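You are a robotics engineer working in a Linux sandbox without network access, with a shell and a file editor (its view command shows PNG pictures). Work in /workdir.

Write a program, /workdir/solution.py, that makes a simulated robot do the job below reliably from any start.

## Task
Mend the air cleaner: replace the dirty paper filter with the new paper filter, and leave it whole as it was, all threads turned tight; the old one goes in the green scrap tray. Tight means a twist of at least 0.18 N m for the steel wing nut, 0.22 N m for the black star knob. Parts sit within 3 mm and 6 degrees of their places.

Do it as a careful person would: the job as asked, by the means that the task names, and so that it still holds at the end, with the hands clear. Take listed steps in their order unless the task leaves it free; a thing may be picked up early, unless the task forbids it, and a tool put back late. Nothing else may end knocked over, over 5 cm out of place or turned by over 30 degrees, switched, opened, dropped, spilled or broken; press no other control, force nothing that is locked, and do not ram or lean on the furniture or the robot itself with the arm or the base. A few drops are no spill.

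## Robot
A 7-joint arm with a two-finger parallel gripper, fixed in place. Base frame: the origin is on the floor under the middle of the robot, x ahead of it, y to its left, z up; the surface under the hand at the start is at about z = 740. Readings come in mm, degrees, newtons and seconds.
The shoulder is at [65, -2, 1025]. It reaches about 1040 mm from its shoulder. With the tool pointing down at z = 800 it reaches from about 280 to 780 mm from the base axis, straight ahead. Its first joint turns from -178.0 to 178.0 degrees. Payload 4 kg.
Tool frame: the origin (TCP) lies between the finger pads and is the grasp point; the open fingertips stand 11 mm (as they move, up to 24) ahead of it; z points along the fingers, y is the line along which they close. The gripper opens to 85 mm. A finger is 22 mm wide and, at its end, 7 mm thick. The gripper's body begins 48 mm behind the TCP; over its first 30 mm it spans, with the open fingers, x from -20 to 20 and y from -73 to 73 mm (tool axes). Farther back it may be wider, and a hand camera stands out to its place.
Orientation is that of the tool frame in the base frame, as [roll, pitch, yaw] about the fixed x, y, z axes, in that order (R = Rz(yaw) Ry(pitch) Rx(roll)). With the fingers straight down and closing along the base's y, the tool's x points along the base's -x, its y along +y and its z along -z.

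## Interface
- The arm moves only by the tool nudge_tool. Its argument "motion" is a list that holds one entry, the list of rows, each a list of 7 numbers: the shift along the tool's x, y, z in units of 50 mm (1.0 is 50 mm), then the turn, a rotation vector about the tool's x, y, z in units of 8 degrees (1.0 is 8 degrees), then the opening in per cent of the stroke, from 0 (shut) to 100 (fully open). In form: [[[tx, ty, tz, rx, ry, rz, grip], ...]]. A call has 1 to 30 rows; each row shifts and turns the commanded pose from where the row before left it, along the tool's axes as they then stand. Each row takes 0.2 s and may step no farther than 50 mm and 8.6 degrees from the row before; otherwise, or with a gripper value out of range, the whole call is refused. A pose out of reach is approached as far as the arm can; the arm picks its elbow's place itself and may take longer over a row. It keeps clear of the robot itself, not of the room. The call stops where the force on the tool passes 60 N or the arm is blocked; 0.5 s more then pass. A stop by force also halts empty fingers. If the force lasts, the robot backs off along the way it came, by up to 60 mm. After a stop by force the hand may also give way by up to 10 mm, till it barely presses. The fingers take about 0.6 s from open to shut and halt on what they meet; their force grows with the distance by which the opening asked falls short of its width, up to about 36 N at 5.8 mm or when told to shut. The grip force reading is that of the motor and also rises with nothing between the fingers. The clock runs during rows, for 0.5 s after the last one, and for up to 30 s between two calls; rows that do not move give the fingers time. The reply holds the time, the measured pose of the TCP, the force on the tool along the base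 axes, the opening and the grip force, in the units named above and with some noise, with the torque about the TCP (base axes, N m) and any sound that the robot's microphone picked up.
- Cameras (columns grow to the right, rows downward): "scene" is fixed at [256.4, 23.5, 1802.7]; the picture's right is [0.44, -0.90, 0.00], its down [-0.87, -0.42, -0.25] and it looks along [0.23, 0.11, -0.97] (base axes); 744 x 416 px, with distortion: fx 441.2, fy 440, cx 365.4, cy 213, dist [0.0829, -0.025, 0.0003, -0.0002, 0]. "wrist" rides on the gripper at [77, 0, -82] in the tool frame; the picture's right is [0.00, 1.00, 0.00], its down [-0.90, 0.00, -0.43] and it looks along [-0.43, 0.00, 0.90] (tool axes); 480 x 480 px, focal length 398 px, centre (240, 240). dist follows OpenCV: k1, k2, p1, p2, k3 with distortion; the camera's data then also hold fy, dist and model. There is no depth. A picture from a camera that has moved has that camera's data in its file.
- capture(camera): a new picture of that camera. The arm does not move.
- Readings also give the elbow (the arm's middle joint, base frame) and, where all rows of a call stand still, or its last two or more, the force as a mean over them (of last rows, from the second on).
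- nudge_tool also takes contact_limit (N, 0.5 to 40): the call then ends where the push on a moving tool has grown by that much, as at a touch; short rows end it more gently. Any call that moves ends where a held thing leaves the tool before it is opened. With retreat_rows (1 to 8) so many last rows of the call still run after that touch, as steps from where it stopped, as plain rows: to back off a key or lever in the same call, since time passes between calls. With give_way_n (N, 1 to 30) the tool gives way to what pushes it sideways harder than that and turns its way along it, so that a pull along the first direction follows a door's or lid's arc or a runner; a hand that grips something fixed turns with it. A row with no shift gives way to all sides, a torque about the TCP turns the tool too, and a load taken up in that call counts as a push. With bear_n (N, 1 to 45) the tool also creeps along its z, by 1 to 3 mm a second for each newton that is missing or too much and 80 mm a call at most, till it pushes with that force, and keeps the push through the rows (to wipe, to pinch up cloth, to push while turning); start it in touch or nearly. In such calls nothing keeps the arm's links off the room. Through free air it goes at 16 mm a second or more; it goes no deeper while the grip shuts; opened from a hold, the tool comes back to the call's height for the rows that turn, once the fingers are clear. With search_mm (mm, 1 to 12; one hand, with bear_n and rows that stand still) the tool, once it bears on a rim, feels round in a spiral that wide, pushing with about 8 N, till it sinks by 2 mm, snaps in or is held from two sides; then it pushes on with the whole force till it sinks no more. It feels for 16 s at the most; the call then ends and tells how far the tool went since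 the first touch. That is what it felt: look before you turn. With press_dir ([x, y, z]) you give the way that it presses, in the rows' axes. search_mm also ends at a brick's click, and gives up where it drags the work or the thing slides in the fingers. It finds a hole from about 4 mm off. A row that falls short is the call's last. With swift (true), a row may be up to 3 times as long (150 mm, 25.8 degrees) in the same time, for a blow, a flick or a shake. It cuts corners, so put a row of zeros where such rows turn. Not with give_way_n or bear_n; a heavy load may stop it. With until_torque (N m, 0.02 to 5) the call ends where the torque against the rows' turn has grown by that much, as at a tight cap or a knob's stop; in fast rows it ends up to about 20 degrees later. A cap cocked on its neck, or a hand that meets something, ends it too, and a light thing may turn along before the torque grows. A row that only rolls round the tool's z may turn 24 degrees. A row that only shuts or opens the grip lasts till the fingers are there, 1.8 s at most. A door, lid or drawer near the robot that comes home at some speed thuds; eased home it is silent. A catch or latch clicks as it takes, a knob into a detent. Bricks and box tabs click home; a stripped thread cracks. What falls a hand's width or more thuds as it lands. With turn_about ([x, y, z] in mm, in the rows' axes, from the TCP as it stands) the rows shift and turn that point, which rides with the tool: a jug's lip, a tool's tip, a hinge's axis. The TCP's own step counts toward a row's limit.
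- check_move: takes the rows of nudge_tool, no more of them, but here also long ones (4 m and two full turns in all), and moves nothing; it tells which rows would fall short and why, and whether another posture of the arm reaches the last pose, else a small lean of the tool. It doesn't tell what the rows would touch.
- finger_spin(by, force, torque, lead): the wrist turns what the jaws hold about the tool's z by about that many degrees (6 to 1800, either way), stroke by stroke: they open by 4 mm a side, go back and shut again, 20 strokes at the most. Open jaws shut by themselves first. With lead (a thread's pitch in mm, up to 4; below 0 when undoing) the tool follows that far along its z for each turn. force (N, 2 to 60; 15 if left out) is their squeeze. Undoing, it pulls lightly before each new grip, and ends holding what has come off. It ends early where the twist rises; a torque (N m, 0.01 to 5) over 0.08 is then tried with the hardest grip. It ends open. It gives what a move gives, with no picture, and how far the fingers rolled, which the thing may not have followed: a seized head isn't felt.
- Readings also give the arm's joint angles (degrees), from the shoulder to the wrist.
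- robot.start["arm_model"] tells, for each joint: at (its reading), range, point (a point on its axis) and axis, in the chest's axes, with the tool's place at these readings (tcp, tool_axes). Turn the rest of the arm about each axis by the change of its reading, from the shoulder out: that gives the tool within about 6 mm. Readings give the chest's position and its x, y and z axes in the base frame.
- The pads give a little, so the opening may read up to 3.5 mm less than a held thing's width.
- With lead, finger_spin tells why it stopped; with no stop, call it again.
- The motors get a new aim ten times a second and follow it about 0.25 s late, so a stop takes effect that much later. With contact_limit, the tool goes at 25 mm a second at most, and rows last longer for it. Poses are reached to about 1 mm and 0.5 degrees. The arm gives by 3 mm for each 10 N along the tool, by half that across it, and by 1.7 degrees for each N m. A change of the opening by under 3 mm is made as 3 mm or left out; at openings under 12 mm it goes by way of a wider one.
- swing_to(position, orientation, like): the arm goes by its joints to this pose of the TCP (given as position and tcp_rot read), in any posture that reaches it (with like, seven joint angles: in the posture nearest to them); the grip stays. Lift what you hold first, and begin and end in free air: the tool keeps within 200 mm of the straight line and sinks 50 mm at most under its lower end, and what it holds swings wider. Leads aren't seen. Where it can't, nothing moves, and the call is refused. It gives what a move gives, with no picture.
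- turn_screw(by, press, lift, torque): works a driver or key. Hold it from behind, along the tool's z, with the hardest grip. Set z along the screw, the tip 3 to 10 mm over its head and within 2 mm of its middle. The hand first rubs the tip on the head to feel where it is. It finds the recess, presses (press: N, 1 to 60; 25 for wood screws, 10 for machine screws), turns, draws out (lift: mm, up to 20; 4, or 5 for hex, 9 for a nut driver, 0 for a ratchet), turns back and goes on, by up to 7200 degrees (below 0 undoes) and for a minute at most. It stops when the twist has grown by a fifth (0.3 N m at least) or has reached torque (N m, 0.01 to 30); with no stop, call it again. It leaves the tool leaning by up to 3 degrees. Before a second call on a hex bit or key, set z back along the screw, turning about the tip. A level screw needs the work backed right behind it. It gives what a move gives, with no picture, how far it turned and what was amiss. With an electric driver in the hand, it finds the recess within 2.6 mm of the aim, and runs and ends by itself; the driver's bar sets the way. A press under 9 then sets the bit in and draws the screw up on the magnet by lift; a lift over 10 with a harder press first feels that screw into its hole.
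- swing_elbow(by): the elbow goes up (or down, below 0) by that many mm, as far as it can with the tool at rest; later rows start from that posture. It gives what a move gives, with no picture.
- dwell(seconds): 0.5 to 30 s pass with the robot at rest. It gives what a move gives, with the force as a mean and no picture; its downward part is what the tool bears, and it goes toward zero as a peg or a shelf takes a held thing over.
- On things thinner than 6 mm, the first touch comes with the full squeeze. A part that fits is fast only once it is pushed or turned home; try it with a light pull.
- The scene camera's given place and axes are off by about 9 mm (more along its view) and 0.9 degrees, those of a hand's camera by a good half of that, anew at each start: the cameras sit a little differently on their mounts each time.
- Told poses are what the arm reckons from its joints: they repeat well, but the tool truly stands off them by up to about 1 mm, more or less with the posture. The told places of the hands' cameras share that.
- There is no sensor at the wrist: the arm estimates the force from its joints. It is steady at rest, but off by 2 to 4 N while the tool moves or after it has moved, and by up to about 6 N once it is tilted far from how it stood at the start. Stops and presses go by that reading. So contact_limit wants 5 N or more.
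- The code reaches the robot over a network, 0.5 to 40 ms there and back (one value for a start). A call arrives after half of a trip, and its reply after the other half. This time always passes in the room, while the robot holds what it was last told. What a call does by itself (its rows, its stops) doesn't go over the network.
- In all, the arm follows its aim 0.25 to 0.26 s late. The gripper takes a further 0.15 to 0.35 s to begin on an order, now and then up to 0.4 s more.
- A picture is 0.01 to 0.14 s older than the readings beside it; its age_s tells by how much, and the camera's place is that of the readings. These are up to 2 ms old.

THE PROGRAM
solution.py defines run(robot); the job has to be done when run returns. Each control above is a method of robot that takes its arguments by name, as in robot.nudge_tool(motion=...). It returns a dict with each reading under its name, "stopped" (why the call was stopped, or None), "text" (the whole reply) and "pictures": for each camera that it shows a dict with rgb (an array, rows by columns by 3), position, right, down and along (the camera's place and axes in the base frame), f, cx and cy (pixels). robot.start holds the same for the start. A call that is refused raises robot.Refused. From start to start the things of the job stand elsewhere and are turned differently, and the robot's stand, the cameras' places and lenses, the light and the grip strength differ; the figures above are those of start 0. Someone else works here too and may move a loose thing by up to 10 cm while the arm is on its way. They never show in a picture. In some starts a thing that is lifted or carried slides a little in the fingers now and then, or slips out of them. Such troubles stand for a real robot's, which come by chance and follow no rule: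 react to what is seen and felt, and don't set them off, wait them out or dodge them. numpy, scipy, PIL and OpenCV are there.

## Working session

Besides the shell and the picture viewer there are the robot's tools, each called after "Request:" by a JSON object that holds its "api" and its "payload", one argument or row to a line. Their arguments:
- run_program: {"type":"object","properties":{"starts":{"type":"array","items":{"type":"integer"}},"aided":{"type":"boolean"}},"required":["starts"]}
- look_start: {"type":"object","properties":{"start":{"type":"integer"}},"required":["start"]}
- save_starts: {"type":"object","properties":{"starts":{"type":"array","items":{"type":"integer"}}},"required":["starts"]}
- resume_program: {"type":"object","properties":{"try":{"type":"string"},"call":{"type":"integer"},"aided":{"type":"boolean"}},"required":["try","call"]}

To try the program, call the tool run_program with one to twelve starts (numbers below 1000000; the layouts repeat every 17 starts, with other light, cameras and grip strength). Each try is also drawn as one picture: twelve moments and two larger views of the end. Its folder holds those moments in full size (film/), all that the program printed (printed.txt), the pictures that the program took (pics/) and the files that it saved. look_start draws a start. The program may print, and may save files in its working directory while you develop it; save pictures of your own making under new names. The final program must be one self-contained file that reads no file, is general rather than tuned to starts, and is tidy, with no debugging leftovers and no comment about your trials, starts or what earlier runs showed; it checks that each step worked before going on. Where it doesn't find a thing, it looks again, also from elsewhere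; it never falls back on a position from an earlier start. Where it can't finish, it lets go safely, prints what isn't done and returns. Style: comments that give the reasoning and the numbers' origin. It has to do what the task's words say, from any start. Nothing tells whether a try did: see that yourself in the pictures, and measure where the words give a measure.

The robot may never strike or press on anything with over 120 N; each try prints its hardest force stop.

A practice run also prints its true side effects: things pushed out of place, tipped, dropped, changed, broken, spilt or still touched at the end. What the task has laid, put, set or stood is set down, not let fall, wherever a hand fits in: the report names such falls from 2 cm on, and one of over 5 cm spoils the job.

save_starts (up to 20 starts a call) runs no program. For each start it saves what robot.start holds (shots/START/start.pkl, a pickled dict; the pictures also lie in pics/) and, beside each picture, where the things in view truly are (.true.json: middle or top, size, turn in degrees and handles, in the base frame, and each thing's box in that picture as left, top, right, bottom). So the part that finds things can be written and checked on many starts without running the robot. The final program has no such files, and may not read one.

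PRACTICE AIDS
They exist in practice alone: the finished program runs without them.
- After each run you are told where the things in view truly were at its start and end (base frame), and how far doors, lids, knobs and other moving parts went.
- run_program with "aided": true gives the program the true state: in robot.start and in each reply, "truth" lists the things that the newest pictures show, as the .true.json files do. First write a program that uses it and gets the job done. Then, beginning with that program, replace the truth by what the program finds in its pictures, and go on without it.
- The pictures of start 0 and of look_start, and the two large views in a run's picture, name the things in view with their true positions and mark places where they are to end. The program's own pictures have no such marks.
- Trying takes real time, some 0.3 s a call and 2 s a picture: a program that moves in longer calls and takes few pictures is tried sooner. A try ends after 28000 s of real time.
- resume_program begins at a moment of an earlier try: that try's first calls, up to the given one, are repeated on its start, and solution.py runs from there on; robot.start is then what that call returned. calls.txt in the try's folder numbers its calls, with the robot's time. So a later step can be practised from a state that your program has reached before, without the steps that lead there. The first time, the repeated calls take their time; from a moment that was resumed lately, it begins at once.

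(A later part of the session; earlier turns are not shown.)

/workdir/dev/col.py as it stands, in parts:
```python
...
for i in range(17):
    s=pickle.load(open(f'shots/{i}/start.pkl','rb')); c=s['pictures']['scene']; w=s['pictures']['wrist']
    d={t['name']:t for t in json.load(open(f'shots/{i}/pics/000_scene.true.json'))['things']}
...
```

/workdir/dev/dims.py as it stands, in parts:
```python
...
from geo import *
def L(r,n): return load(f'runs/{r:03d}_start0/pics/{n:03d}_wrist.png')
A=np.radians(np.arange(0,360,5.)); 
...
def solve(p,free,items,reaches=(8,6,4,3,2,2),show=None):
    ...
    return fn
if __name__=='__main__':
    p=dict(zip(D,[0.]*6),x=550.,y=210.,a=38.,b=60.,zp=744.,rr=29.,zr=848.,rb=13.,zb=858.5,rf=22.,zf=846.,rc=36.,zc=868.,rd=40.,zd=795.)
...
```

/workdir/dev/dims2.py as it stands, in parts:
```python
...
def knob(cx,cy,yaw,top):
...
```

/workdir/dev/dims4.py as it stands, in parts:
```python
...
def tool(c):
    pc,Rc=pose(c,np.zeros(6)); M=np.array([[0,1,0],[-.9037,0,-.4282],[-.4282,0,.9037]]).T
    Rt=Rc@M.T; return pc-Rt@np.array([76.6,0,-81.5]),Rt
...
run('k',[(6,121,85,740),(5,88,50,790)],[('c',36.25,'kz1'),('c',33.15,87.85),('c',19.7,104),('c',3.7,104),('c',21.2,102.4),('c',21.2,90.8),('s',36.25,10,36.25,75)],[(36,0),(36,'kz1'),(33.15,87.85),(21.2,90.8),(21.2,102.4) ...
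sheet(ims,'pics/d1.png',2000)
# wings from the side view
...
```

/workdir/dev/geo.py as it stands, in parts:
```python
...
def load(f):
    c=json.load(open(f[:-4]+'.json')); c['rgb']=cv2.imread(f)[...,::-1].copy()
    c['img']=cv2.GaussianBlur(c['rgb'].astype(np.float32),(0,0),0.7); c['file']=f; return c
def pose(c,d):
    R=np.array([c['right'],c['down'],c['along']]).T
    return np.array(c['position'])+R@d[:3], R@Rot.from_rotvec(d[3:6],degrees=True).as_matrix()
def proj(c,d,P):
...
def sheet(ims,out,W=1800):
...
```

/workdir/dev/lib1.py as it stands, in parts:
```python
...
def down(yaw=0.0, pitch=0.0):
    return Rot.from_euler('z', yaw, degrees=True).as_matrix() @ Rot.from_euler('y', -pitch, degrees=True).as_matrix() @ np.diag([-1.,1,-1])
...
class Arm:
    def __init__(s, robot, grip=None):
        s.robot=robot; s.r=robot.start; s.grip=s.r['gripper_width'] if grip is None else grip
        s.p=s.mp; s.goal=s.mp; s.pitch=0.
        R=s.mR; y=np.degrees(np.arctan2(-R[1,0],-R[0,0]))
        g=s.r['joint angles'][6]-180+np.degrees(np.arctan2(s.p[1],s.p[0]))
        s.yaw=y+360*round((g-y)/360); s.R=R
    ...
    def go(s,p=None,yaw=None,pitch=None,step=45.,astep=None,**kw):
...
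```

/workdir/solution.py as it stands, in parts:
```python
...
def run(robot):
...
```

```bash
mkdir -p /workdir/dev/src && cd /workdir && cat > dev/src/a_vision.py <<'E'
"""Replace the paper filter of the air cleaner.

The cleaner is a stack on one upright stud: paper filter, foam sleeve, retainer,
wing nut, cover, star knob. It is stripped from the top, each part being stood on a
free patch of the bench, and built up again around the new filter.

All places come from the wrist camera, by fitting the parts' outlines to the edges in
its pictures. The parts have only about 0.5 mm of play on the stud, so the camera's
mount is first calibrated on the cleaner itself, and each part is looked at again
before it is gripped, in the hand, and after it is let go.

Units are mm, degrees, N and N m. Heights of parts count from the bench top.
"""
from dataclasses import dataclass
from functools import cached_property

import cv2
import numpy as np
from scipy.spatial.transform import Rotation

UP = np.array([0.0, 0.0, 1.0])


# ---------------------------------------------------------------- geometry

def rotation(vector):
    """The matrix of a rotation vector given in degrees."""
    return Rotation.from_rotvec(vector, degrees=True).as_matrix()


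def tool_axes(yaw, pitch=0.0):
    """Fingers down. At yaw 0 the camera is on the -x side and the jaws close along y;
    pitch swings the fingertips away from the camera's side."""
    return rotation([0, 0, yaw]) @ rotation([0, -pitch, 0]) @ np.diag([-1.0, 1.0, -1.0])


def bearing(vector):
    return float(np.degrees(np.arctan2(vector[1], vector[0])))


def polar(radius, degrees):
    angle = np.radians(degrees)
    return np.stack([radius * np.cos(angle), radius * np.sin(angle)], -1)


def nearest(angle, period, to):
    """The one of angle + k * period that lies nearest to `to`."""
    return angle + period * round((to - angle) / period)


def unit(vectors):
    return vectors / np.maximum(np.linalg.norm(vectors, axis=-1, keepdims=True), 1e-9)


def apart(a, b):
    """Horizontal distance."""
    return float(np.hypot(a[0] - b[0], a[1] - b[1]))


def grid(reach, step):
    """Horizontal offsets that fill a square."""
    ticks = step * np.arange(-round(reach / step), round(reach / step) + 1)
    x, y = np.meshgrid(ticks, ticks)
    return np.c_[x.ravel(), y.ravel(), np.zeros(x.size)]


def fingertip(opening):
    """How far the fingertips stand ahead of the TCP; they swing forward as they shut."""
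    return float(np.interp(opening, [17, 30, 42, 55, 68, 85], [24.1, 23.6, 22.3, 20.2, 16.7, 10.9]))


# ---------------------------------------------------------------- shapes

def trace(corners, spacing=3.0):
    """Points along a polyline, each with its direction: rows of six numbers."""
    rows = []
    for a, b in zip(np.array(corners, float), np.array(corners, float)[1:]):
        count = max(1, round(np.linalg.norm(b - a) / spacing))
        rows += [[*(a + (b - a) * (i + 0.5) / count), *unit(b - a)] for i in range(count)]
    return np.array(rows)


def ring(radius, height):
    angles = np.linspace(0, 360, int(np.clip(2 * radius, 16, 56)), endpoint=False)
    return np.c_[polar(radius, angles), 0 * angles + height, polar(1, angles + 90), 0 * angles]


class Shape:
    """A body of revolution about z, with its origin in the middle of its foot.

    profile: (radius, height) from the foot upward; rings: the circles that show as edges;
    skin: circles on the surface that has the given colour; period: the turn after which
    the shape looks the same (0 if it is round).
    """
    period = 0

    def __init__(self, profile, rings, colour=None, skin=()):
        self.profile = np.array(profile, float)
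        self.lines = np.vstack([ring(*circle) for circle in rings])
        self.colour = colour
        self.skin = np.vstack([ring(*circle)[::3, :3] for circle in skin]) if colour else None
        self.radius, self.height = self.profile.max(0)

    def contains(self, points):
        radius = np.interp(points[..., 2], self.profile[:, 1], self.profile[:, 0], 0, 0)
        return np.hypot(points[..., 0], points[..., 1]) < radius - 0.3

    def seen(self, points, eye):
        """Which points the body itself does not hide."""
        steps = np.arange(1.0, 1.5 * self.height + 10, 1.5)
        rays = points[:, None] + unit(eye - points)[:, None] * steps[:, None]
        return ~self.contains(rays).any(1)

    def outline(self, eye):
        """The edges that depend on the eye: the two sides of each tall upright wall."""
        rows = [np.zeros((0, 6))]
        off_axis = np.hypot(eye[0], eye[1])
        for (r, low), (r_above, high) in zip(self.profile, self.profile[1:]):
            if r == r_above and high - low > 30 and off_axis > r + 5:
                for side in (-1, 1):
                    x, y = polar(r, bearing(eye) + side * np.degrees(np.arccos(r / off_axis)))
                    rows.append(trace([(x, y, low + 3), (x, y, high - 3)], 5))
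        return np.vstack(rows)

    def edges(self, eye):
        rows = np.vstack([self.lines, self.outline(eye)])
        return rows[self.seen(rows[:, :3], eye)]


class Knob(Shape):
    """Six lobes, one of them along x, from 6.3 to 19.3 mm above the foot of a round hub."""
    period = 60

    def __init__(self):
        super().__init__([(17, 0), (17, 20)], [(17, 20)], "grey", [(4, 20), (10, 20)])
        self.lines = np.zeros((0, 6))

    @staticmethod
    def star(degrees):
        angle = np.radians(6 * degrees)
        return 15.1 + 2.26 * np.cos(angle) - 0.17 * np.cos(2 * angle) - 0.1 * np.cos(3 * angle)

    def contains(self, points):
        x, y, z = np.moveaxis(points, -1, 0)
        inside = np.hypot(x, y) < self.star(np.degrees(np.arctan2(y, x))) - 0.3
        return inside & (z > 6.6) & (z < 19.0)

    def outline(self, eye):
        """The upper rim where the wall faces away from the eye, the lower one elsewhere."""
        angles = np.arange(0.0, 360.0, 4.0)
        rim = polar(self.star(angles), angles)
        along = unit(polar(self.star(angles + 0.1), angles + 0.1) - rim)
        facing = ((eye[:2] - rim) * along[:, ::-1] * [1, -1]).sum(1) > 0
        rows = np.c_[rim, np.where(facing, 6.3, 19.3), along, 0 * angles]
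        behind = rows[:, None, :3] - unit(eye - rows[:, :3])[:, None] * np.arange(1.0, 20.0)[:, None]
        return rows[~self.contains(behind).any(1)]


class WingNut(Shape):
    """A conical hub with two wings, 2.8 mm thick, along x."""
    period = 180
    WING = np.array([(7.4, 10.0), (9.4, 14.6), (13.5, 16.1), (17.3, 15.1), (18.4, 12.0)])

    def __init__(self):
        super().__init__([(8.4, 0), (7.35, 9.3)], [(8.4, 0), (7.35, 9.3), (4.15, 9.3)])
        self.radius, self.height = self.WING.max(0)
        crests = [trace([(end * x, side, z) for x, z in self.WING], 1.5)
                  for end in (-1, 1) for side in (-1.4, 1.4)]
        tips = [trace([(end * 18.4, -1.4, 12), (end * 18.4, 1.4, 12)], 1.4) for end in (-1, 1)]
        self.lines = np.vstack([self.lines, *crests, *tips])

    def contains(self, points):
        x, y, z = np.moveaxis(points, -1, 0)
        crest = np.interp(abs(x), self.WING[:, 0], self.WING[:, 1], 0, 0)
        return super().contains(points) | ((abs(y) < 1.2) & (z < crest - 0.3) & (z > abs(x) - 9.5))


class Cleaner(Shape):
    """The assembled cleaner: its dish and cover on a plate of 79 x 123 x 6 mm."""
    period = 180

    def __init__(self):
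        super().__init__(
            [(20, 0), (21, 45.9), (40, 46), (40, 56), (36.2, 56.1), (36.2, 131.5), (33.15, 137.85),
             (21.2, 140.8), (21.2, 152.4), (19.7, 154), (15, 154.1), (17, 174)],
            [(40, 46), (33.15, 137.85), (19.7, 154)], "red", [(28, 139.5), (35, 135), (36.2, 122)])

    def outline(self, eye):
        """Of a side of the plate that faces the eye, the lower edge is the outline."""
        corners = np.array([(1, 1), (-1, 1), (-1, -1), (1, -1), (1, 1)]) * [39.6, 61.4]
        rows = [super().outline(eye)]
        for a, b in zip(corners, corners[1:]):
            z = 0 if (eye[:2] - (a + b) / 2) @ (a + b) > 0 else 6
            rows.append(trace([(*a, z), (*b, z)], 6))
        return np.vstack(rows)


class Tray(Shape):
    """An open box whose rim is 127 x 117 mm, 35 mm up."""
    period = 180

    def __init__(self):
        super().__init__([(82, 0), (82, 35)], [(82, 35)], "green", [(20, 4), (38, 4), (54, 30)])
        sides = [[(-52, 58.5 * s, 34), (52, 58.5 * s, 34)] for s in (-1, 1)]
        sides += [[(63.5 * s, -47, 34), (63.5 * s, 47, 34)] for s in (-1, 1)]
        self.lines = np.vstack([trace(side, 6) for side in sides])

    def edges(self, eye):
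        return self.lines


def paper_filter(colour):
    return Shape([(29.1, 0), (29.1, 3.9), (21, 4), (21.1, 51.8), (22.2, 51.9), (22.2, 54.5), (20.75, 56)],
                 [(29.1, 3.9), (22.2, 51.9), (20.75, 56), (4.5, 56)], colour, [(10, 56), (17, 56), (26, 4)])


# ---------------------------------------------------------------- pictures

@dataclass
class Pose:
    """Where a shape stands: the middle of its foot, its turn about its own axis, and the
    tilt of that axis as a rotation vector. `score` is the share of its edges that showed."""
    foot: np.ndarray
    yaw: float = 0.0
    tilt: tuple = (0.0, 0.0, 0.0)
    score: float = 0.0

    @cached_property
    def axes(self):
        return rotation(self.tilt) @ rotation([0, 0, self.yaw])

    def to_base(self, points):
        return points @ self.axes.T + self.foot

    def to_own(self, points):
        return (points - self.foot) @ self.axes


class Camera:
    """What is learnt about the wrist camera during a run."""

    def __init__(self):
        self.mount = np.zeros(6)    # its true shift and turn from the told place, in its own axes
        self.margin = 7.0           # how well the fingers' place in the picture is known
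        self.wood = None            # the bench's chroma, against which the colour cast is taken out


class Picture:
    def __init__(self, reading, camera):
        data = reading["pictures"]["wrist"]
        self.camera = camera
        self.rgb = np.asarray(data["rgb"], np.float32)
        self.smooth = cv2.GaussianBlur(self.rgb, (0, 0), 0.8)
        self.size = np.array(self.rgb.shape[1::-1])
        self.focal, self.centre = data["f"], np.array([data["cx"], data["cy"]]) - 0.5
        self.told_eye = np.array(data["position"], float)
        self.told_axes = np.array([data["right"], data["down"], data["along"]], float).T
        self.tcp = np.array(reading["position"], float)
        self.tool = Rotation.from_euler("xyz", reading["tcp_rot"], degrees=True).as_matrix()
        self.opening = reading["gripper_width"]
        self.covered = self.finger_mask()

    @property
    def eye(self):
        return self.told_eye + self.told_axes @ self.camera.mount[:3]

    def project(self, points):
        local = (points - self.eye) @ (self.told_axes @ rotation(self.camera.mount[3:]))
        return local[..., :2] / np.maximum(local[..., 2:], 1.0) * self.focal + self.centre

    def hull(self, points):
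        mask = np.zeros(self.rgb.shape[:2], np.uint8)
        pixels = np.clip(self.project(points), -5000, 5000).astype(np.int32)
        return cv2.fillConvexPoly(mask, cv2.convexHull(pixels), 1) > 0

    def finger_mask(self):
        """Each finger as two boxes, pad and links; the picture's border counts as covered too."""
        mask = np.ones(self.rgb.shape[:2], bool)
        mask[3:-3, 3:-3] = False
        half, tip, m = self.opening / 2, fingertip(self.opening), self.camera.margin
        boxes = [((-11 - m, 11 + m), (half - m, half + 14 + m), (tip + m, tip - 40)),
                 ((-18 - m, 18 + m), (half + 5 - m, 80), (tip - 24 + m, -45))]
        for side in (-1, 1):
            for xs, ys, zs in boxes:
                corners = np.array([(x, side * y, z) for x in xs for y in ys for z in zs])
                mask |= self.hull(corners @ self.tool.T + self.tcp)
        return mask

    def index(self, pixels):
        """Rows and columns of the pixels; what lies outside lands on the covered border."""
        whole = np.clip(np.rint(pixels), 0, self.size - 1).astype(int)
        return whole[..., 1], whole[..., 0]

    @cached_property
    def chroma(self):
        """log(red / green) and log(blue / green), which a shadow leaves nearly unchanged."""
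        logs = np.log(cv2.GaussianBlur(self.rgb, (0, 0), 1.5) + 4)
        return logs[..., ::2] - logs[..., 1:2]

    @cached_property
    def colours(self):
        """Against the wood, red parts read about (1, 0), the foam (0, -1), the tray
        (-0.5, -0.05) and anything grey (-0.2, 0.18); the limits lie about half way."""
        red, blue = np.moveaxis(self.chroma - self.camera.wood, -1, 0)
        green = (red < -0.28) & (red + blue < -0.25)
        return {"red": red > 0.25,
                "yellow": (blue < -0.35) & (abs(red) < 0.25),
                "green": green,
                "grey": (blue - red > 0.16) & (blue < 0.45) & ~green,
                "wood": (abs(blue - red) < 0.2) & (abs(blue + red) < 0.14)}

    @cached_property
    def gradient(self):
        return [cv2.Sobel(self.smooth, cv2.CV_32F, *order) / 8 for order in ((1, 0), (0, 1))]

    @cached_property
    def grain(self):
        """The slope that counts as an edge: well over the median, which is noise and wood grain."""
        return max(2.5, 2.5 * float(np.median(np.linalg.norm(self.gradient[0][::4, ::4], axis=2))))

    @cached_property
    def edge_maps(self):
        """For eight directions of the normal: how clear an edge lies within two pixels."""
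        dx, dy = self.gradient
        xx, xy, yy = (dx * dx).sum(2), (dx * dy).sum(2), (dy * dy).sum(2)
        slopes = [np.sqrt(np.maximum(c * c * xx + 2 * c * s * xy + s * s * yy, 0))
                  for c, s in polar(1, np.arange(8) * 22.5).astype(np.float32)]
        maps = []
        for k in range(8):
            excess = np.maximum(slopes[k] - 1.5 * slopes[k - 4] - self.grain / 2, 0)
            clear = cv2.dilate(excess / (excess + 2 * self.grain), np.ones((3, 3), np.uint8))
            maps.append(np.where(self.covered, 0.2, cv2.GaussianBlur(clear, (0, 0), 0.8)))
        return np.array(maps, np.float32)

    def drawn(self, shape, pose):
        """The shape's visible edge points, their pixels and their normals in the picture."""
        rows = shape.edges(pose.to_own(self.eye))
        pixels = self.project(pose.to_base(rows[:, :3]))
        along = unit(self.project(pose.to_base(rows[:, :3] + 0.1 * rows[:, 3:])) - pixels)
        return rows[:, :3], pixels, along[:, ::-1] * [-1, 1]

    def match(self, shape, pose, reach):
        """For each edge point, the best edge within `reach` pixels along its normal:
        points, edge pixels, normals, weights (0 where there is none)."""
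        points, pixels, normals = self.drawn(shape, pose)
        free = ~self.covered[self.index(pixels)]
        points, pixels, normals = points[free], pixels[free], normals[free]
        if not len(points):
            return points, pixels, normals, np.zeros(0)
        steps = np.arange(-reach - 0.5, reach + 0.6, 0.5)
        probes = (pixels[:, None] + normals[:, None] * steps[:, None]).astype(np.float32)
        dx, dy = (cv2.remap(g, probes, None, cv2.INTER_CUBIC) for g in self.gradient)
        nx, ny = normals.T[:, :, None, None]
        across = np.linalg.norm(dx * nx + dy * ny, axis=2)
        along = np.linalg.norm(dx * ny - dy * nx, axis=2)[:, 1:-1]
        before, slope, after = across[:, :-2], across[:, 1:-1], across[:, 2:]
        peak = (slope >= before) & (slope > after) & (slope > self.grain) & (slope > 1.4 * along)
        strength = peak * slope / (slope + 3 * self.grain)
        best = np.arange(len(points)), np.argmax(strength * np.exp(-0.5 * (steps[1:-1] / reach) ** 2), 1)
        bend = np.minimum(before - 2 * slope + after, -1e-6)[best]
        shift = steps[1:-1][best[1]] + peak[best] * 0.25 * (before - after)[best] / bend
        return points, pixels + normals * shift[:, None], normals, strength[best]

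    def score(self, shape, pose):
        """The share of the shape's edge points that have an edge within about a pixel.
        Hidden points count a little, so that a mere corner of the shape cannot score well."""
        weights = self.match(shape, pose, 1.0)[3]
        hidden = len(shape.edges(pose.to_own(self.eye))) - len(weights)
        return float((weights > 0).sum() / max(len(weights) + 0.3 * hidden, 1))

    def coloured(self, shape, pose, offsets=np.zeros((1, 3))):
        """The share of the shape's skin that has its colour, for each offset of the pose."""
        if not shape.colour:
            return np.ones(len(offsets))
        skin = pose.to_base(shape.skin[shape.seen(shape.skin, pose.to_own(self.eye))])
        where = self.index(self.project(skin + offsets[:, None]))
        return np.where(self.covered[where], 0.25, self.colours[shape.colour][where]).mean(1)

    def search(self, shape, around, reach, yaws=None):
        """The likeliest poses of the shape within `reach` of a pose, best first.
        The area is cut into tiles, within which the shape is seen from much the same side."""
        if yaws is None:
            yaws = np.arange(0, max(shape.period, 1), 7.5)
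        half = min(reach, 25)
        step = 2.5 * np.linalg.norm(around.foot + shape.height * UP - self.eye) / self.focal
        offsets, found = grid(half, min(step, 3.0)), []
        for tile in grid(reach - half, 2 * half):
            middle = Pose(around.foot + tile, tilt=around.tilt)
            pixel = self.project(middle.foot + shape.height / 2 * UP)
            if (abs(pixel - self.centre) > 0.6 * self.size).any():
                continue
            colour = self.coloured(shape, middle, offsets)
            likely = colour > 0.35
            for yaw in yaws if likely.any() else ():
                pose = Pose(middle.foot, yaw, around.tilt)
                points, _, normals = self.drawn(shape, pose)
                bins = np.rint(np.arctan2(normals[:, 1], normals[:, 0]) * 8 / np.pi).astype(int) % 8
                where = self.index(self.project(pose.to_base(points) + offsets[likely, None]))
                scores = self.edge_maps[(bins, *where)].mean(1) * np.sqrt(colour[likely])
                best = np.argmax(scores)
                found.append(Pose(pose.foot + offsets[likely][best], yaw, around.tilt, scores[best]))
        return sorted(found, key=lambda pose: -pose.score)

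    def refine(self, shape, pose, height=0.01, lean=0.01, sideways=5.0):
        """Fit the pose to the edges. The arguments say how far it may be off, in height, in
        tilt about the jaws' closing line (the only way a held part can tip) and sideways."""
        def posed(x):
            tilt = pose.tilt + x[4] * self.tool[:, 1]
            return [(self, shape, Pose(pose.foot + x[:3], pose.yaw + x[3], tilt))]
        x = fit(posed, np.zeros(5), [sideways, sideways, height, 10 if shape.period else 0.01, lean])
        fitted = posed(x)[0][2]
        fitted.score = self.score(shape, fitted) * min(1.0, self.coloured(shape, fitted)[0] / 0.5)
        return fitted

    def find(self, shape, around, reach, yaws=None, **freedom):
        """The best fitting pose near `around`; its score tells whether it is the real thing."""
        fits = [self.refine(shape, pose, **freedom) for pose in self.search(shape, around, reach, yaws)[:3]]
        return max(fits, key=lambda pose: pose.score, default=Pose(around.foot))


def fit(posed, start, spread, reaches=(4, 3, 2, 1.5)):
    """Robust Gauss-Newton fit of parameters x, where posed(x) lists (picture, shape, pose).
    `spread` is how far each parameter is expected to lie from `start`."""
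    x, prior = np.array(start, float), 0.25 / np.square(spread)
    for reach in reaches:
        matches = [picture.match(shape, pose, reach) for picture, shape, pose in posed(x)]
        strength = np.concatenate([match[3] for match in matches])

        def misses(values):
            return np.concatenate([
                ((picture.project(pose.to_base(points)) - pixels) * normals).sum(1)
                for (picture, _, pose), (points, pixels, normals, _) in zip(posed(values), matches)])

        first = misses(x)
        slopes = np.array([(misses(x + 0.01 * e) - first) / 0.01 for e in np.eye(len(x))]).T
        step = np.zeros(len(x))
        for _ in range(4):
            weights = strength / (1 + (2.5 * (first + slopes @ step) / reach) ** 2)
            step = -np.linalg.solve(slopes.T @ (weights[:, None] * slopes) + np.diag(prior),
                                    slopes.T @ (weights * first) + prior * (x - start))
        x = x + step
    posed(x)
    return x
E
cat > dev/src/b_parts.py <<'E'


# ---------------------------------------------------------------- the parts

@dataclass(eq=False)
class Part:
    name: str
    shape: Shape
    seat: float             # height of its foot in the assembled cleaner
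    hold: float             # height of the TCP over its foot when it is gripped
    width: float            # what the gripper reads on it
    opening: float          # the opening with which the fingers go round it
    squeeze: float = 0.0    # the opening asked to hold it
    pitch: float = 0.0      # of its thread


CLEANER = Cleaner()
TRAY = Tray()
STUD_TOP = 162.6

# The stud's tip must stay under the palm, 48 mm behind the TCP: that sets how far down the
# fingers get on the filters and the foam. The small parts are held just above their feet.
KNOB = Part("star knob", Knob(), 154, 28, 29.4, 46, pitch=1.0)
COVER = Part("cover", Shape(
    [(36.2, 0), (36.2, 81.5), (33.15, 87.85), (21.2, 90.8), (21.2, 102.4), (19.7, 104)],
    [(36.2, 0), (33.15, 87.85), (21.2, 90.8), (21.2, 102.4), (19.7, 104), (3.7, 104)],
    "red", [(12, 104), (28, 89.5), (36.2, 70)]), 50, 72, 71.5, 85)
NUT = Part("wing nut", WingNut(), 119, 26.3, 14.3, 48, pitch=1.25)
RETAINER = Part("retainer", Shape(
    [(29.1, 0), (29.1, 1.8), (13.2, 1.9), (13.2, 11.8), (12, 13)], [(29.1, 1.8), (12, 13), (4.4, 13)],
    "grey", [(8, 13), (19, 2), (25, 2)]), 106, 28, 26.3, 46)
# The foam is only nipped by 3 mm: squeezed further it goes oval and binds on the filter.
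FOAM = Part("foam sleeve", Shape(
    [(29.3, 0), (29.3, 49.9), (28.4, 51)], [(29.3, 0.8), (28.4, 51), (24.1, 51)],
    "yellow", [(26.3, 51), (29.3, 40), (29.3, 20)]), 54, 62.5, 56, 76, squeeze=54.5)
DIRTY = Part("dirty filter", paper_filter(None), 50, 67, 43.7, 64)
NEW = Part("new filter", paper_filter("red"), 50, 67, 43.4, 64)
E
cat > dev/t_vis.py <<'E'
import json,time,sys
exec(open('dev/src/a_vision.py').read()+open('dev/src/b_parts.py').read())
from geo import sheet
def L(r,n,w,cam):
    f=f'runs/{r:03d}_start0/pics/{n:03d}_wrist.png'; c=json.load(open(f[:-4]+'.json')); c['rgb']=cv2.imread(f)[...,::-1].copy()
    Rc=np.array([c['right'],c['down'],c['along']]).T; M=np.array([[0,1,0],[-.9026,0,-.4305],[-.4305,0,.9026]]).T
    Rt=Rc@M.T; pt=np.array(c['position'])-Rt@np.array([76.8,0,-81.45])
    return Picture(dict(pictures=dict(wrist=c),position=pt,tcp_rot=Rotation.from_matrix(Rt).as_euler('xyz',degrees=True),gripper_width=w),cam)
def overlay(p,shape,pose,s=1.5,pad=14,label=''):
    m=cv2.resize(np.where(p.covered[...,None],p.rgb*.6+[0,0,60],p.rgb)[...,::-1].astype(np.uint8),None,fx=s,fy=s,interpolation=cv2.INTER_CUBIC)
    pts,px,n,w=p.match(shape,pose,1.0); uv=p.project(pose.to_base(pts))
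    for (u,v),k in zip(uv,w): cv2.circle(m,(int(round((u+.5)*s-.5)),int(round((v+.5)*s-.5))),1,(0,255,0) if k>0 else (255,0,255),-1)
    if len(uv)<3: uv=np.array([[0,0],[479,479]])
    lo=np.clip(uv.min(0)-pad,0,479)*s; hi=np.clip(uv.max(0)+pad,0,479)*s
    m=m[int(lo[1]):int(hi[1]),int(lo[0]):int(hi[0])][::-1,::-1].copy(); cv2.putText(m,label,(2,11),0,.4,(0,255,255),1); return m
if __name__=='__main__':
  cam=Camera(); cam.mount=np.array([-3.53,3.10,-3.36,-.17,.64,-.01]); cam.margin=1.; cam.wood=np.array([.22,-.2]); ims=[]
  for r,n,w,sh,z in[(2,26,85,CLEANER,740),(2,28,85,KNOB.shape,894),(5,84,50,KNOB.shape,740),(7,226,50,KNOB.shape,740),(7,226,50,NUT.shape,740),(10,307,62,NUT.shape,740),(6,126,85,NUT.shape,859),(6,128,85,NUT.shape,859),(7,242,50,RETAINER.shape,740),(7,229,55,RETAINER.shape,846),(8,275,85,FOAM.shape,740),(10,333,85,FOAM.shape,794),(8,278,85,DIRTY.shape,790),(10,307,62,NEW.shape,740),(6,126,85,NEW.shape,740),(10,305,62,TRAY,740),(10,305,62,DIRTY.shape,744),(5,88,50,COVER.shape,790),(6,121,85,COVER.shape,740),(7,242,50,NUT.shape,740),(10,307,62,KNOB.shape,740),(7,226,50,RETAINER.shape,740),(10,307,62,COVER.shape,740),(5,88,50,KNOB.shape,894),(7,229,55,NUT.shape,859),(2,26,85,NEW.shape,740)]:
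    p=L(r,n,w,cam); t=time.time(); q=p.find(sh,Pose(np.array([*p.tcp[:2],z])),175)
    print(r,n,type(sh).__name__,np.round(q.foot,1),'yaw %.1f score %.2f  t %.1f grain %.1f'%(q.yaw,q.score,time.time()-t,p.grain)); ims.append(overlay(p,sh,q,label='%.2f'%q.score))
  sheet(ims,'pics/d1.png',1900)
E
PYTHONPATH=dev python dev/t_vis.py
```

```text
Traceback (most recent call last):
  File "/workdir/dev/t_vis.py", line 2, in <module>
    exec(open('dev/src/a_vision.py').read()+open('dev/src/b_parts.py').read())
    ~~~~^^^^^^^^^^^^^^^^^^^^^^^^^^^^^^^^^^^^^^^^^^^^^^^^^^^^^^^^^^^^^^^^^^^^^^
  File "<string>", line 17, in <module>
ModuleNotFoundError: No module named 'cv2'
```

```bash
cd /workdir && python dev/t_vis.py
```

```text
2 26 Cleaner [549.4 210.  740. ] yaw 0.2 score 0.93  t 0.9 grain 2.6
2 28 Knob [549.6 209.9 894. ] yaw 30.2 score 0.96  t 0.2 grain 4.1
5 84 Knob [430.4 329.9 740. ] yaw 30.4 score 0.89  t 0.3 grain 2.7
7 226 Knob [430.7 330.1 740. ] yaw 30.0 score 0.94  t 0.2 grain 3.4
7 226 WingNut [380.5 280.9 740. ] yaw -1.5 score 0.84  t 5.4 grain 3.4
10 307 WingNut [379.8 280.9 740. ] yaw -1.7 score 0.87  t 3.1 grain 2.8
6 126 WingNut [550.1 210.  859. ] yaw 89.7 score 0.77  t 6.4 grain 2.9
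6 128 WingNut [549.4 210.3 859. ] yaw 89.0 score 0.66  t 5.6 grain 5.0
7 242 Shape [449.6 430.6 740. ] yaw -0.0 score 0.95  t 0.1 grain 2.5
7 229 Shape [549.9 210.  846. ] yaw 0.0 score 0.86  t 0.1 grain 3.0
8 275 Shape [338.8 389.6 740. ] yaw 0.0 score 0.82  t 0.1 grain 2.6
10 333 Shape [549.1 209.2 794. ] yaw 0.0 score 0.88  t 0.1 grain 2.8
8 278 Shape [549.2 209.6 790. ] yaw 0.0 score 0.93  t 0.3 grain 2.9
10 307 Shape [391.6 157.7 740. ] yaw -0.0 score 0.96  t 0.1 grain 2.8
6 126 Shape [390.6 156.8 740. ] yaw -0.0 score 0.82  t 0.1 grain 2.9
10 305 Tray [435.9 -13.1 740. ] yaw 0.0 score 0.00  t 0.0 grain 2.9
10 305 Shape [434.2 -13.1 744. ] yaw 0.0 score 1.00  t 0.3 grain 2.9
5 88 Shape [549.7 209.9 790. ] yaw -0.0 score 0.88  t 0.2 grain 4.7
6 121 Shape [559.8 369.5 740. ] yaw -0.0 score 0.88  t 0.5 grain 2.6
7 242 WingNut [532.2 355.4 740. ] yaw 101.2 score 0.34  t 5.3 grain 2.5
10 307 Knob [407.1  22.4 740. ] yaw 39.6 score 0.35  t 0.2 grain 2.8
7 226 Shape [343.6 122.  740. ] yaw 0.0 score 0.18  t 0.1 grain 3.4
10 307 Shape [405.6 174.4 740. ] yaw 0.0 score 0.15  t 0.1 grain 2.8
5 88 Knob [511.9 101.3 894. ] yaw 5.9 score 0.34  t 0.2 grain 4.7
7 229 WingNut [557.7 215.8 859. ] yaw 28.3 score 0.35  t 5.4 grain 3.0
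2 26 Shape [549.3 198.2 740. ] yaw -0.0 score 0.37  t 0.1 grain 2.6<string>:377: RuntimeWarning: Mean of empty slice.
numpy/_core/_methods.py:136: RuntimeWarning: invalid value encountered in divide
  ret = um.true_divide(
```

View /workdir/pics/d1.png

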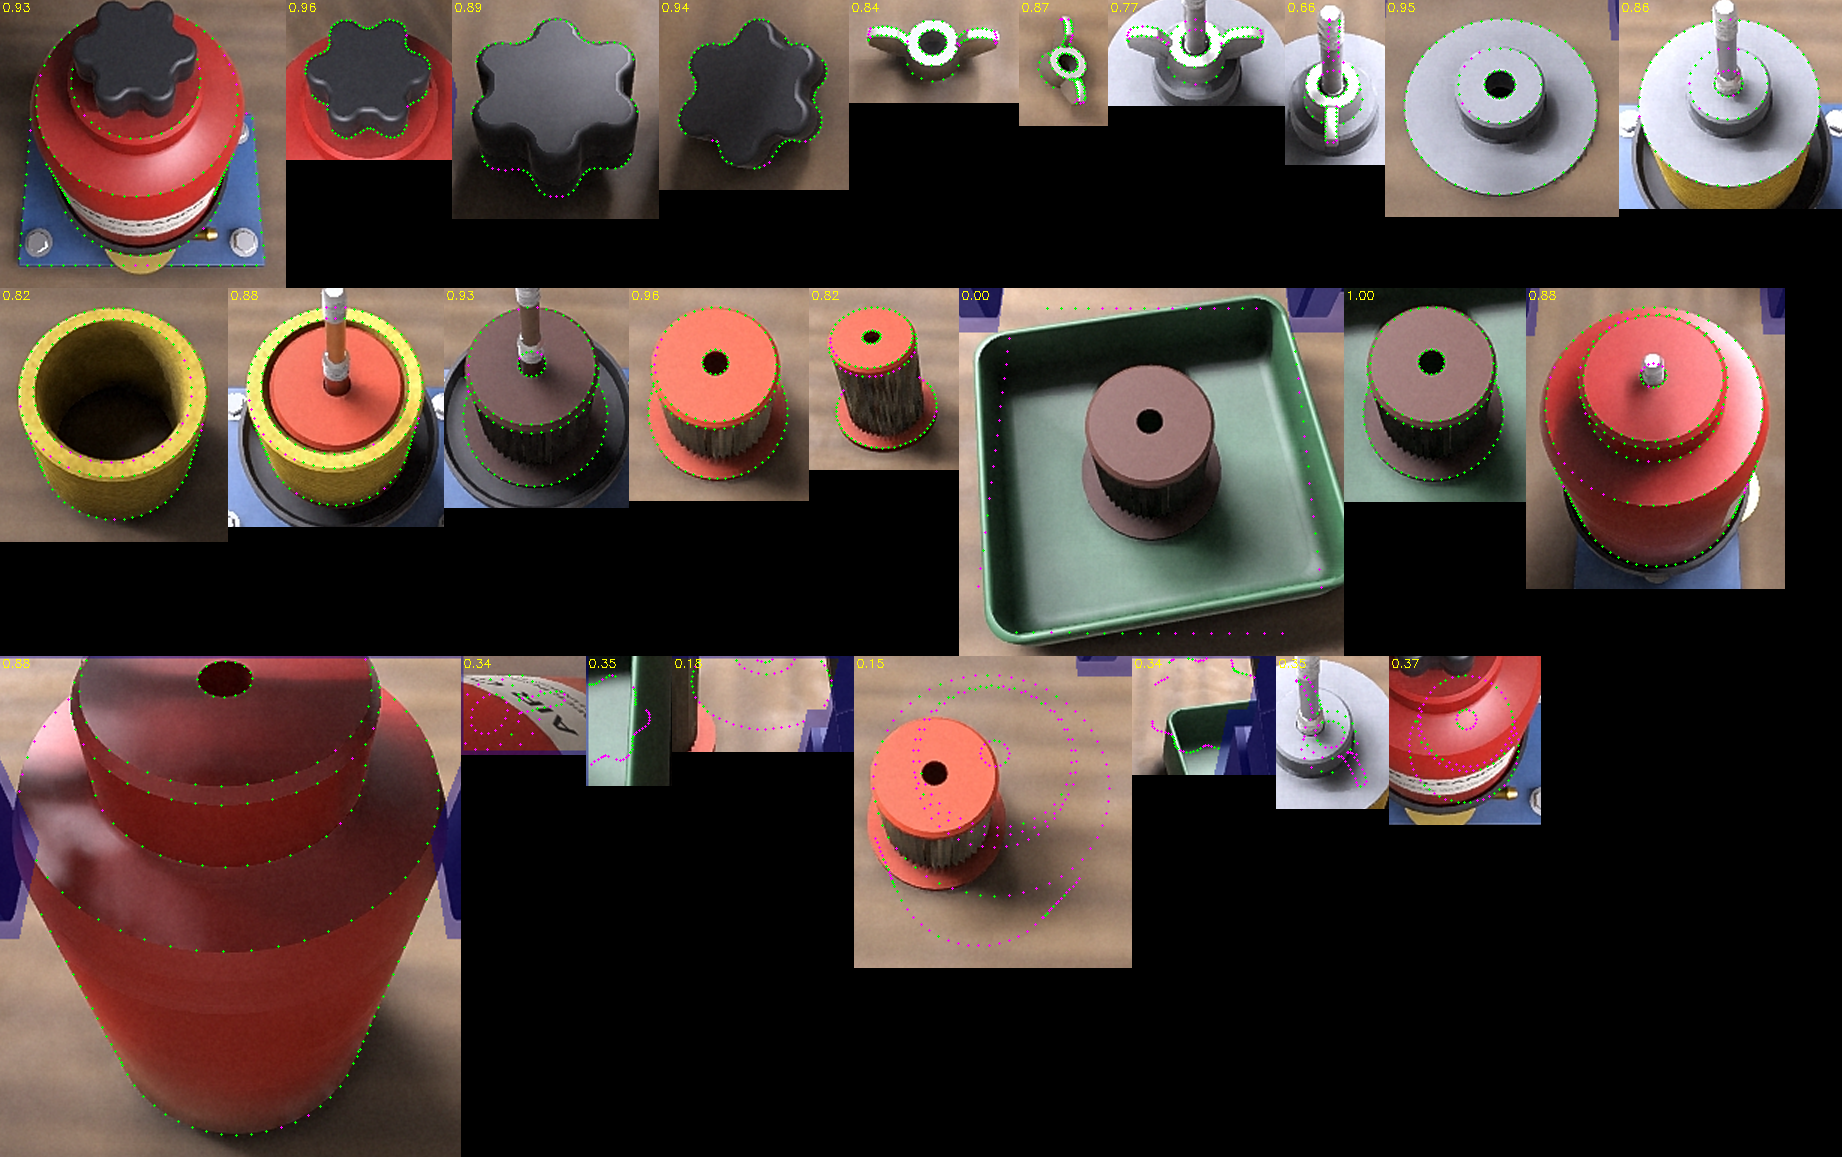

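```bash
cd /workdir && grep -h STOP runs/*/printed.txt | sed 's/[0-9.]\+/N/g' | sort | uniq -c; grep -h -i "sound\|thud\|click" runs/*/printed.txt | cut -c1-250 | head -8; ls runs/013_start5; head -c 700 runs/013_start5/calls.txt; grep -h "STOP" runs/009_start0/printed.txt runs/010_start0/printed.txt | head -5
```

```text
     12 STOP stopped in row N: the force on the tool changed by as much as was asked; the commanded po
     29 STOP stopped in row N: the force on the tool changed by as much as was asked; the commanded pos
      8 STOP stopped in row N: the force on the tool changed by as much as was asked; the commanded pose now lies on the row's line, as far along as the tool got
      1 STOP stopped in row N: the held thing left the tool; the commanded pose is now the measured on
      3 STOP stopped in row N: the held thing left the tool; the commanded pose is now the measured one
calls.txt
film
film.png
pics
printed.txt
solution.py
1 5.0 s nudge_tool
2 6.7 s swing_elbow
3 8.0 s nudge_tool
4 8.1 s capture
5 10.8 s nudge_tool
6 10.8 s capture
7 14.7 s nudge_tool
8 14.7 s capture
9 17.2 s nudge_tool
10 18.7 s nudge_tool
11 19.7 s nudge_tool
12 20.4 s nudge_tool
13 21.1 s nudge_tool
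14 21.9 s nudge_tool
15 22.6 s nudge_tool
16 23.6 s nudge_tool
17 24.3 s nudge_tool
18 25.0 s nudge_tool
19 25.8 s nudge_tool
20 26.5 s nudge_tool
21 27.4 s nudge_tool
22 28.2 s nudge_tool
23 28.9 s nudge_tool
24 29.6 s nudge_tool
25 30.5 s nudge_tool
26 31.5 s nudge_tool
27 32.2 s nudge_tool
28 33.0 s nudge_tool
29 33.7 s nudge_tool
30 36.0 s nudge_tool
31 37.0 s nudge_tool
32 37.7 s nudge_tool
33 38.4 s nudge_tool
34 39.2 s nudge_tool
35 41.5STOP stopped in row 8: the held thing left the tool; the commanded pose is now the measured one
STOP stopped in row 18: the force on the tool changed by as much as was asked; the commanded po
STOP stopped in row 3: the force on the tool changed by as much as was asked; the commanded pos
STOP stopped in row 15: the force on the tool changed by as much as was asked; the commanded po
STOP stopped in row 4: the force on the tool changed by as much as was asked; the commanded pos
```

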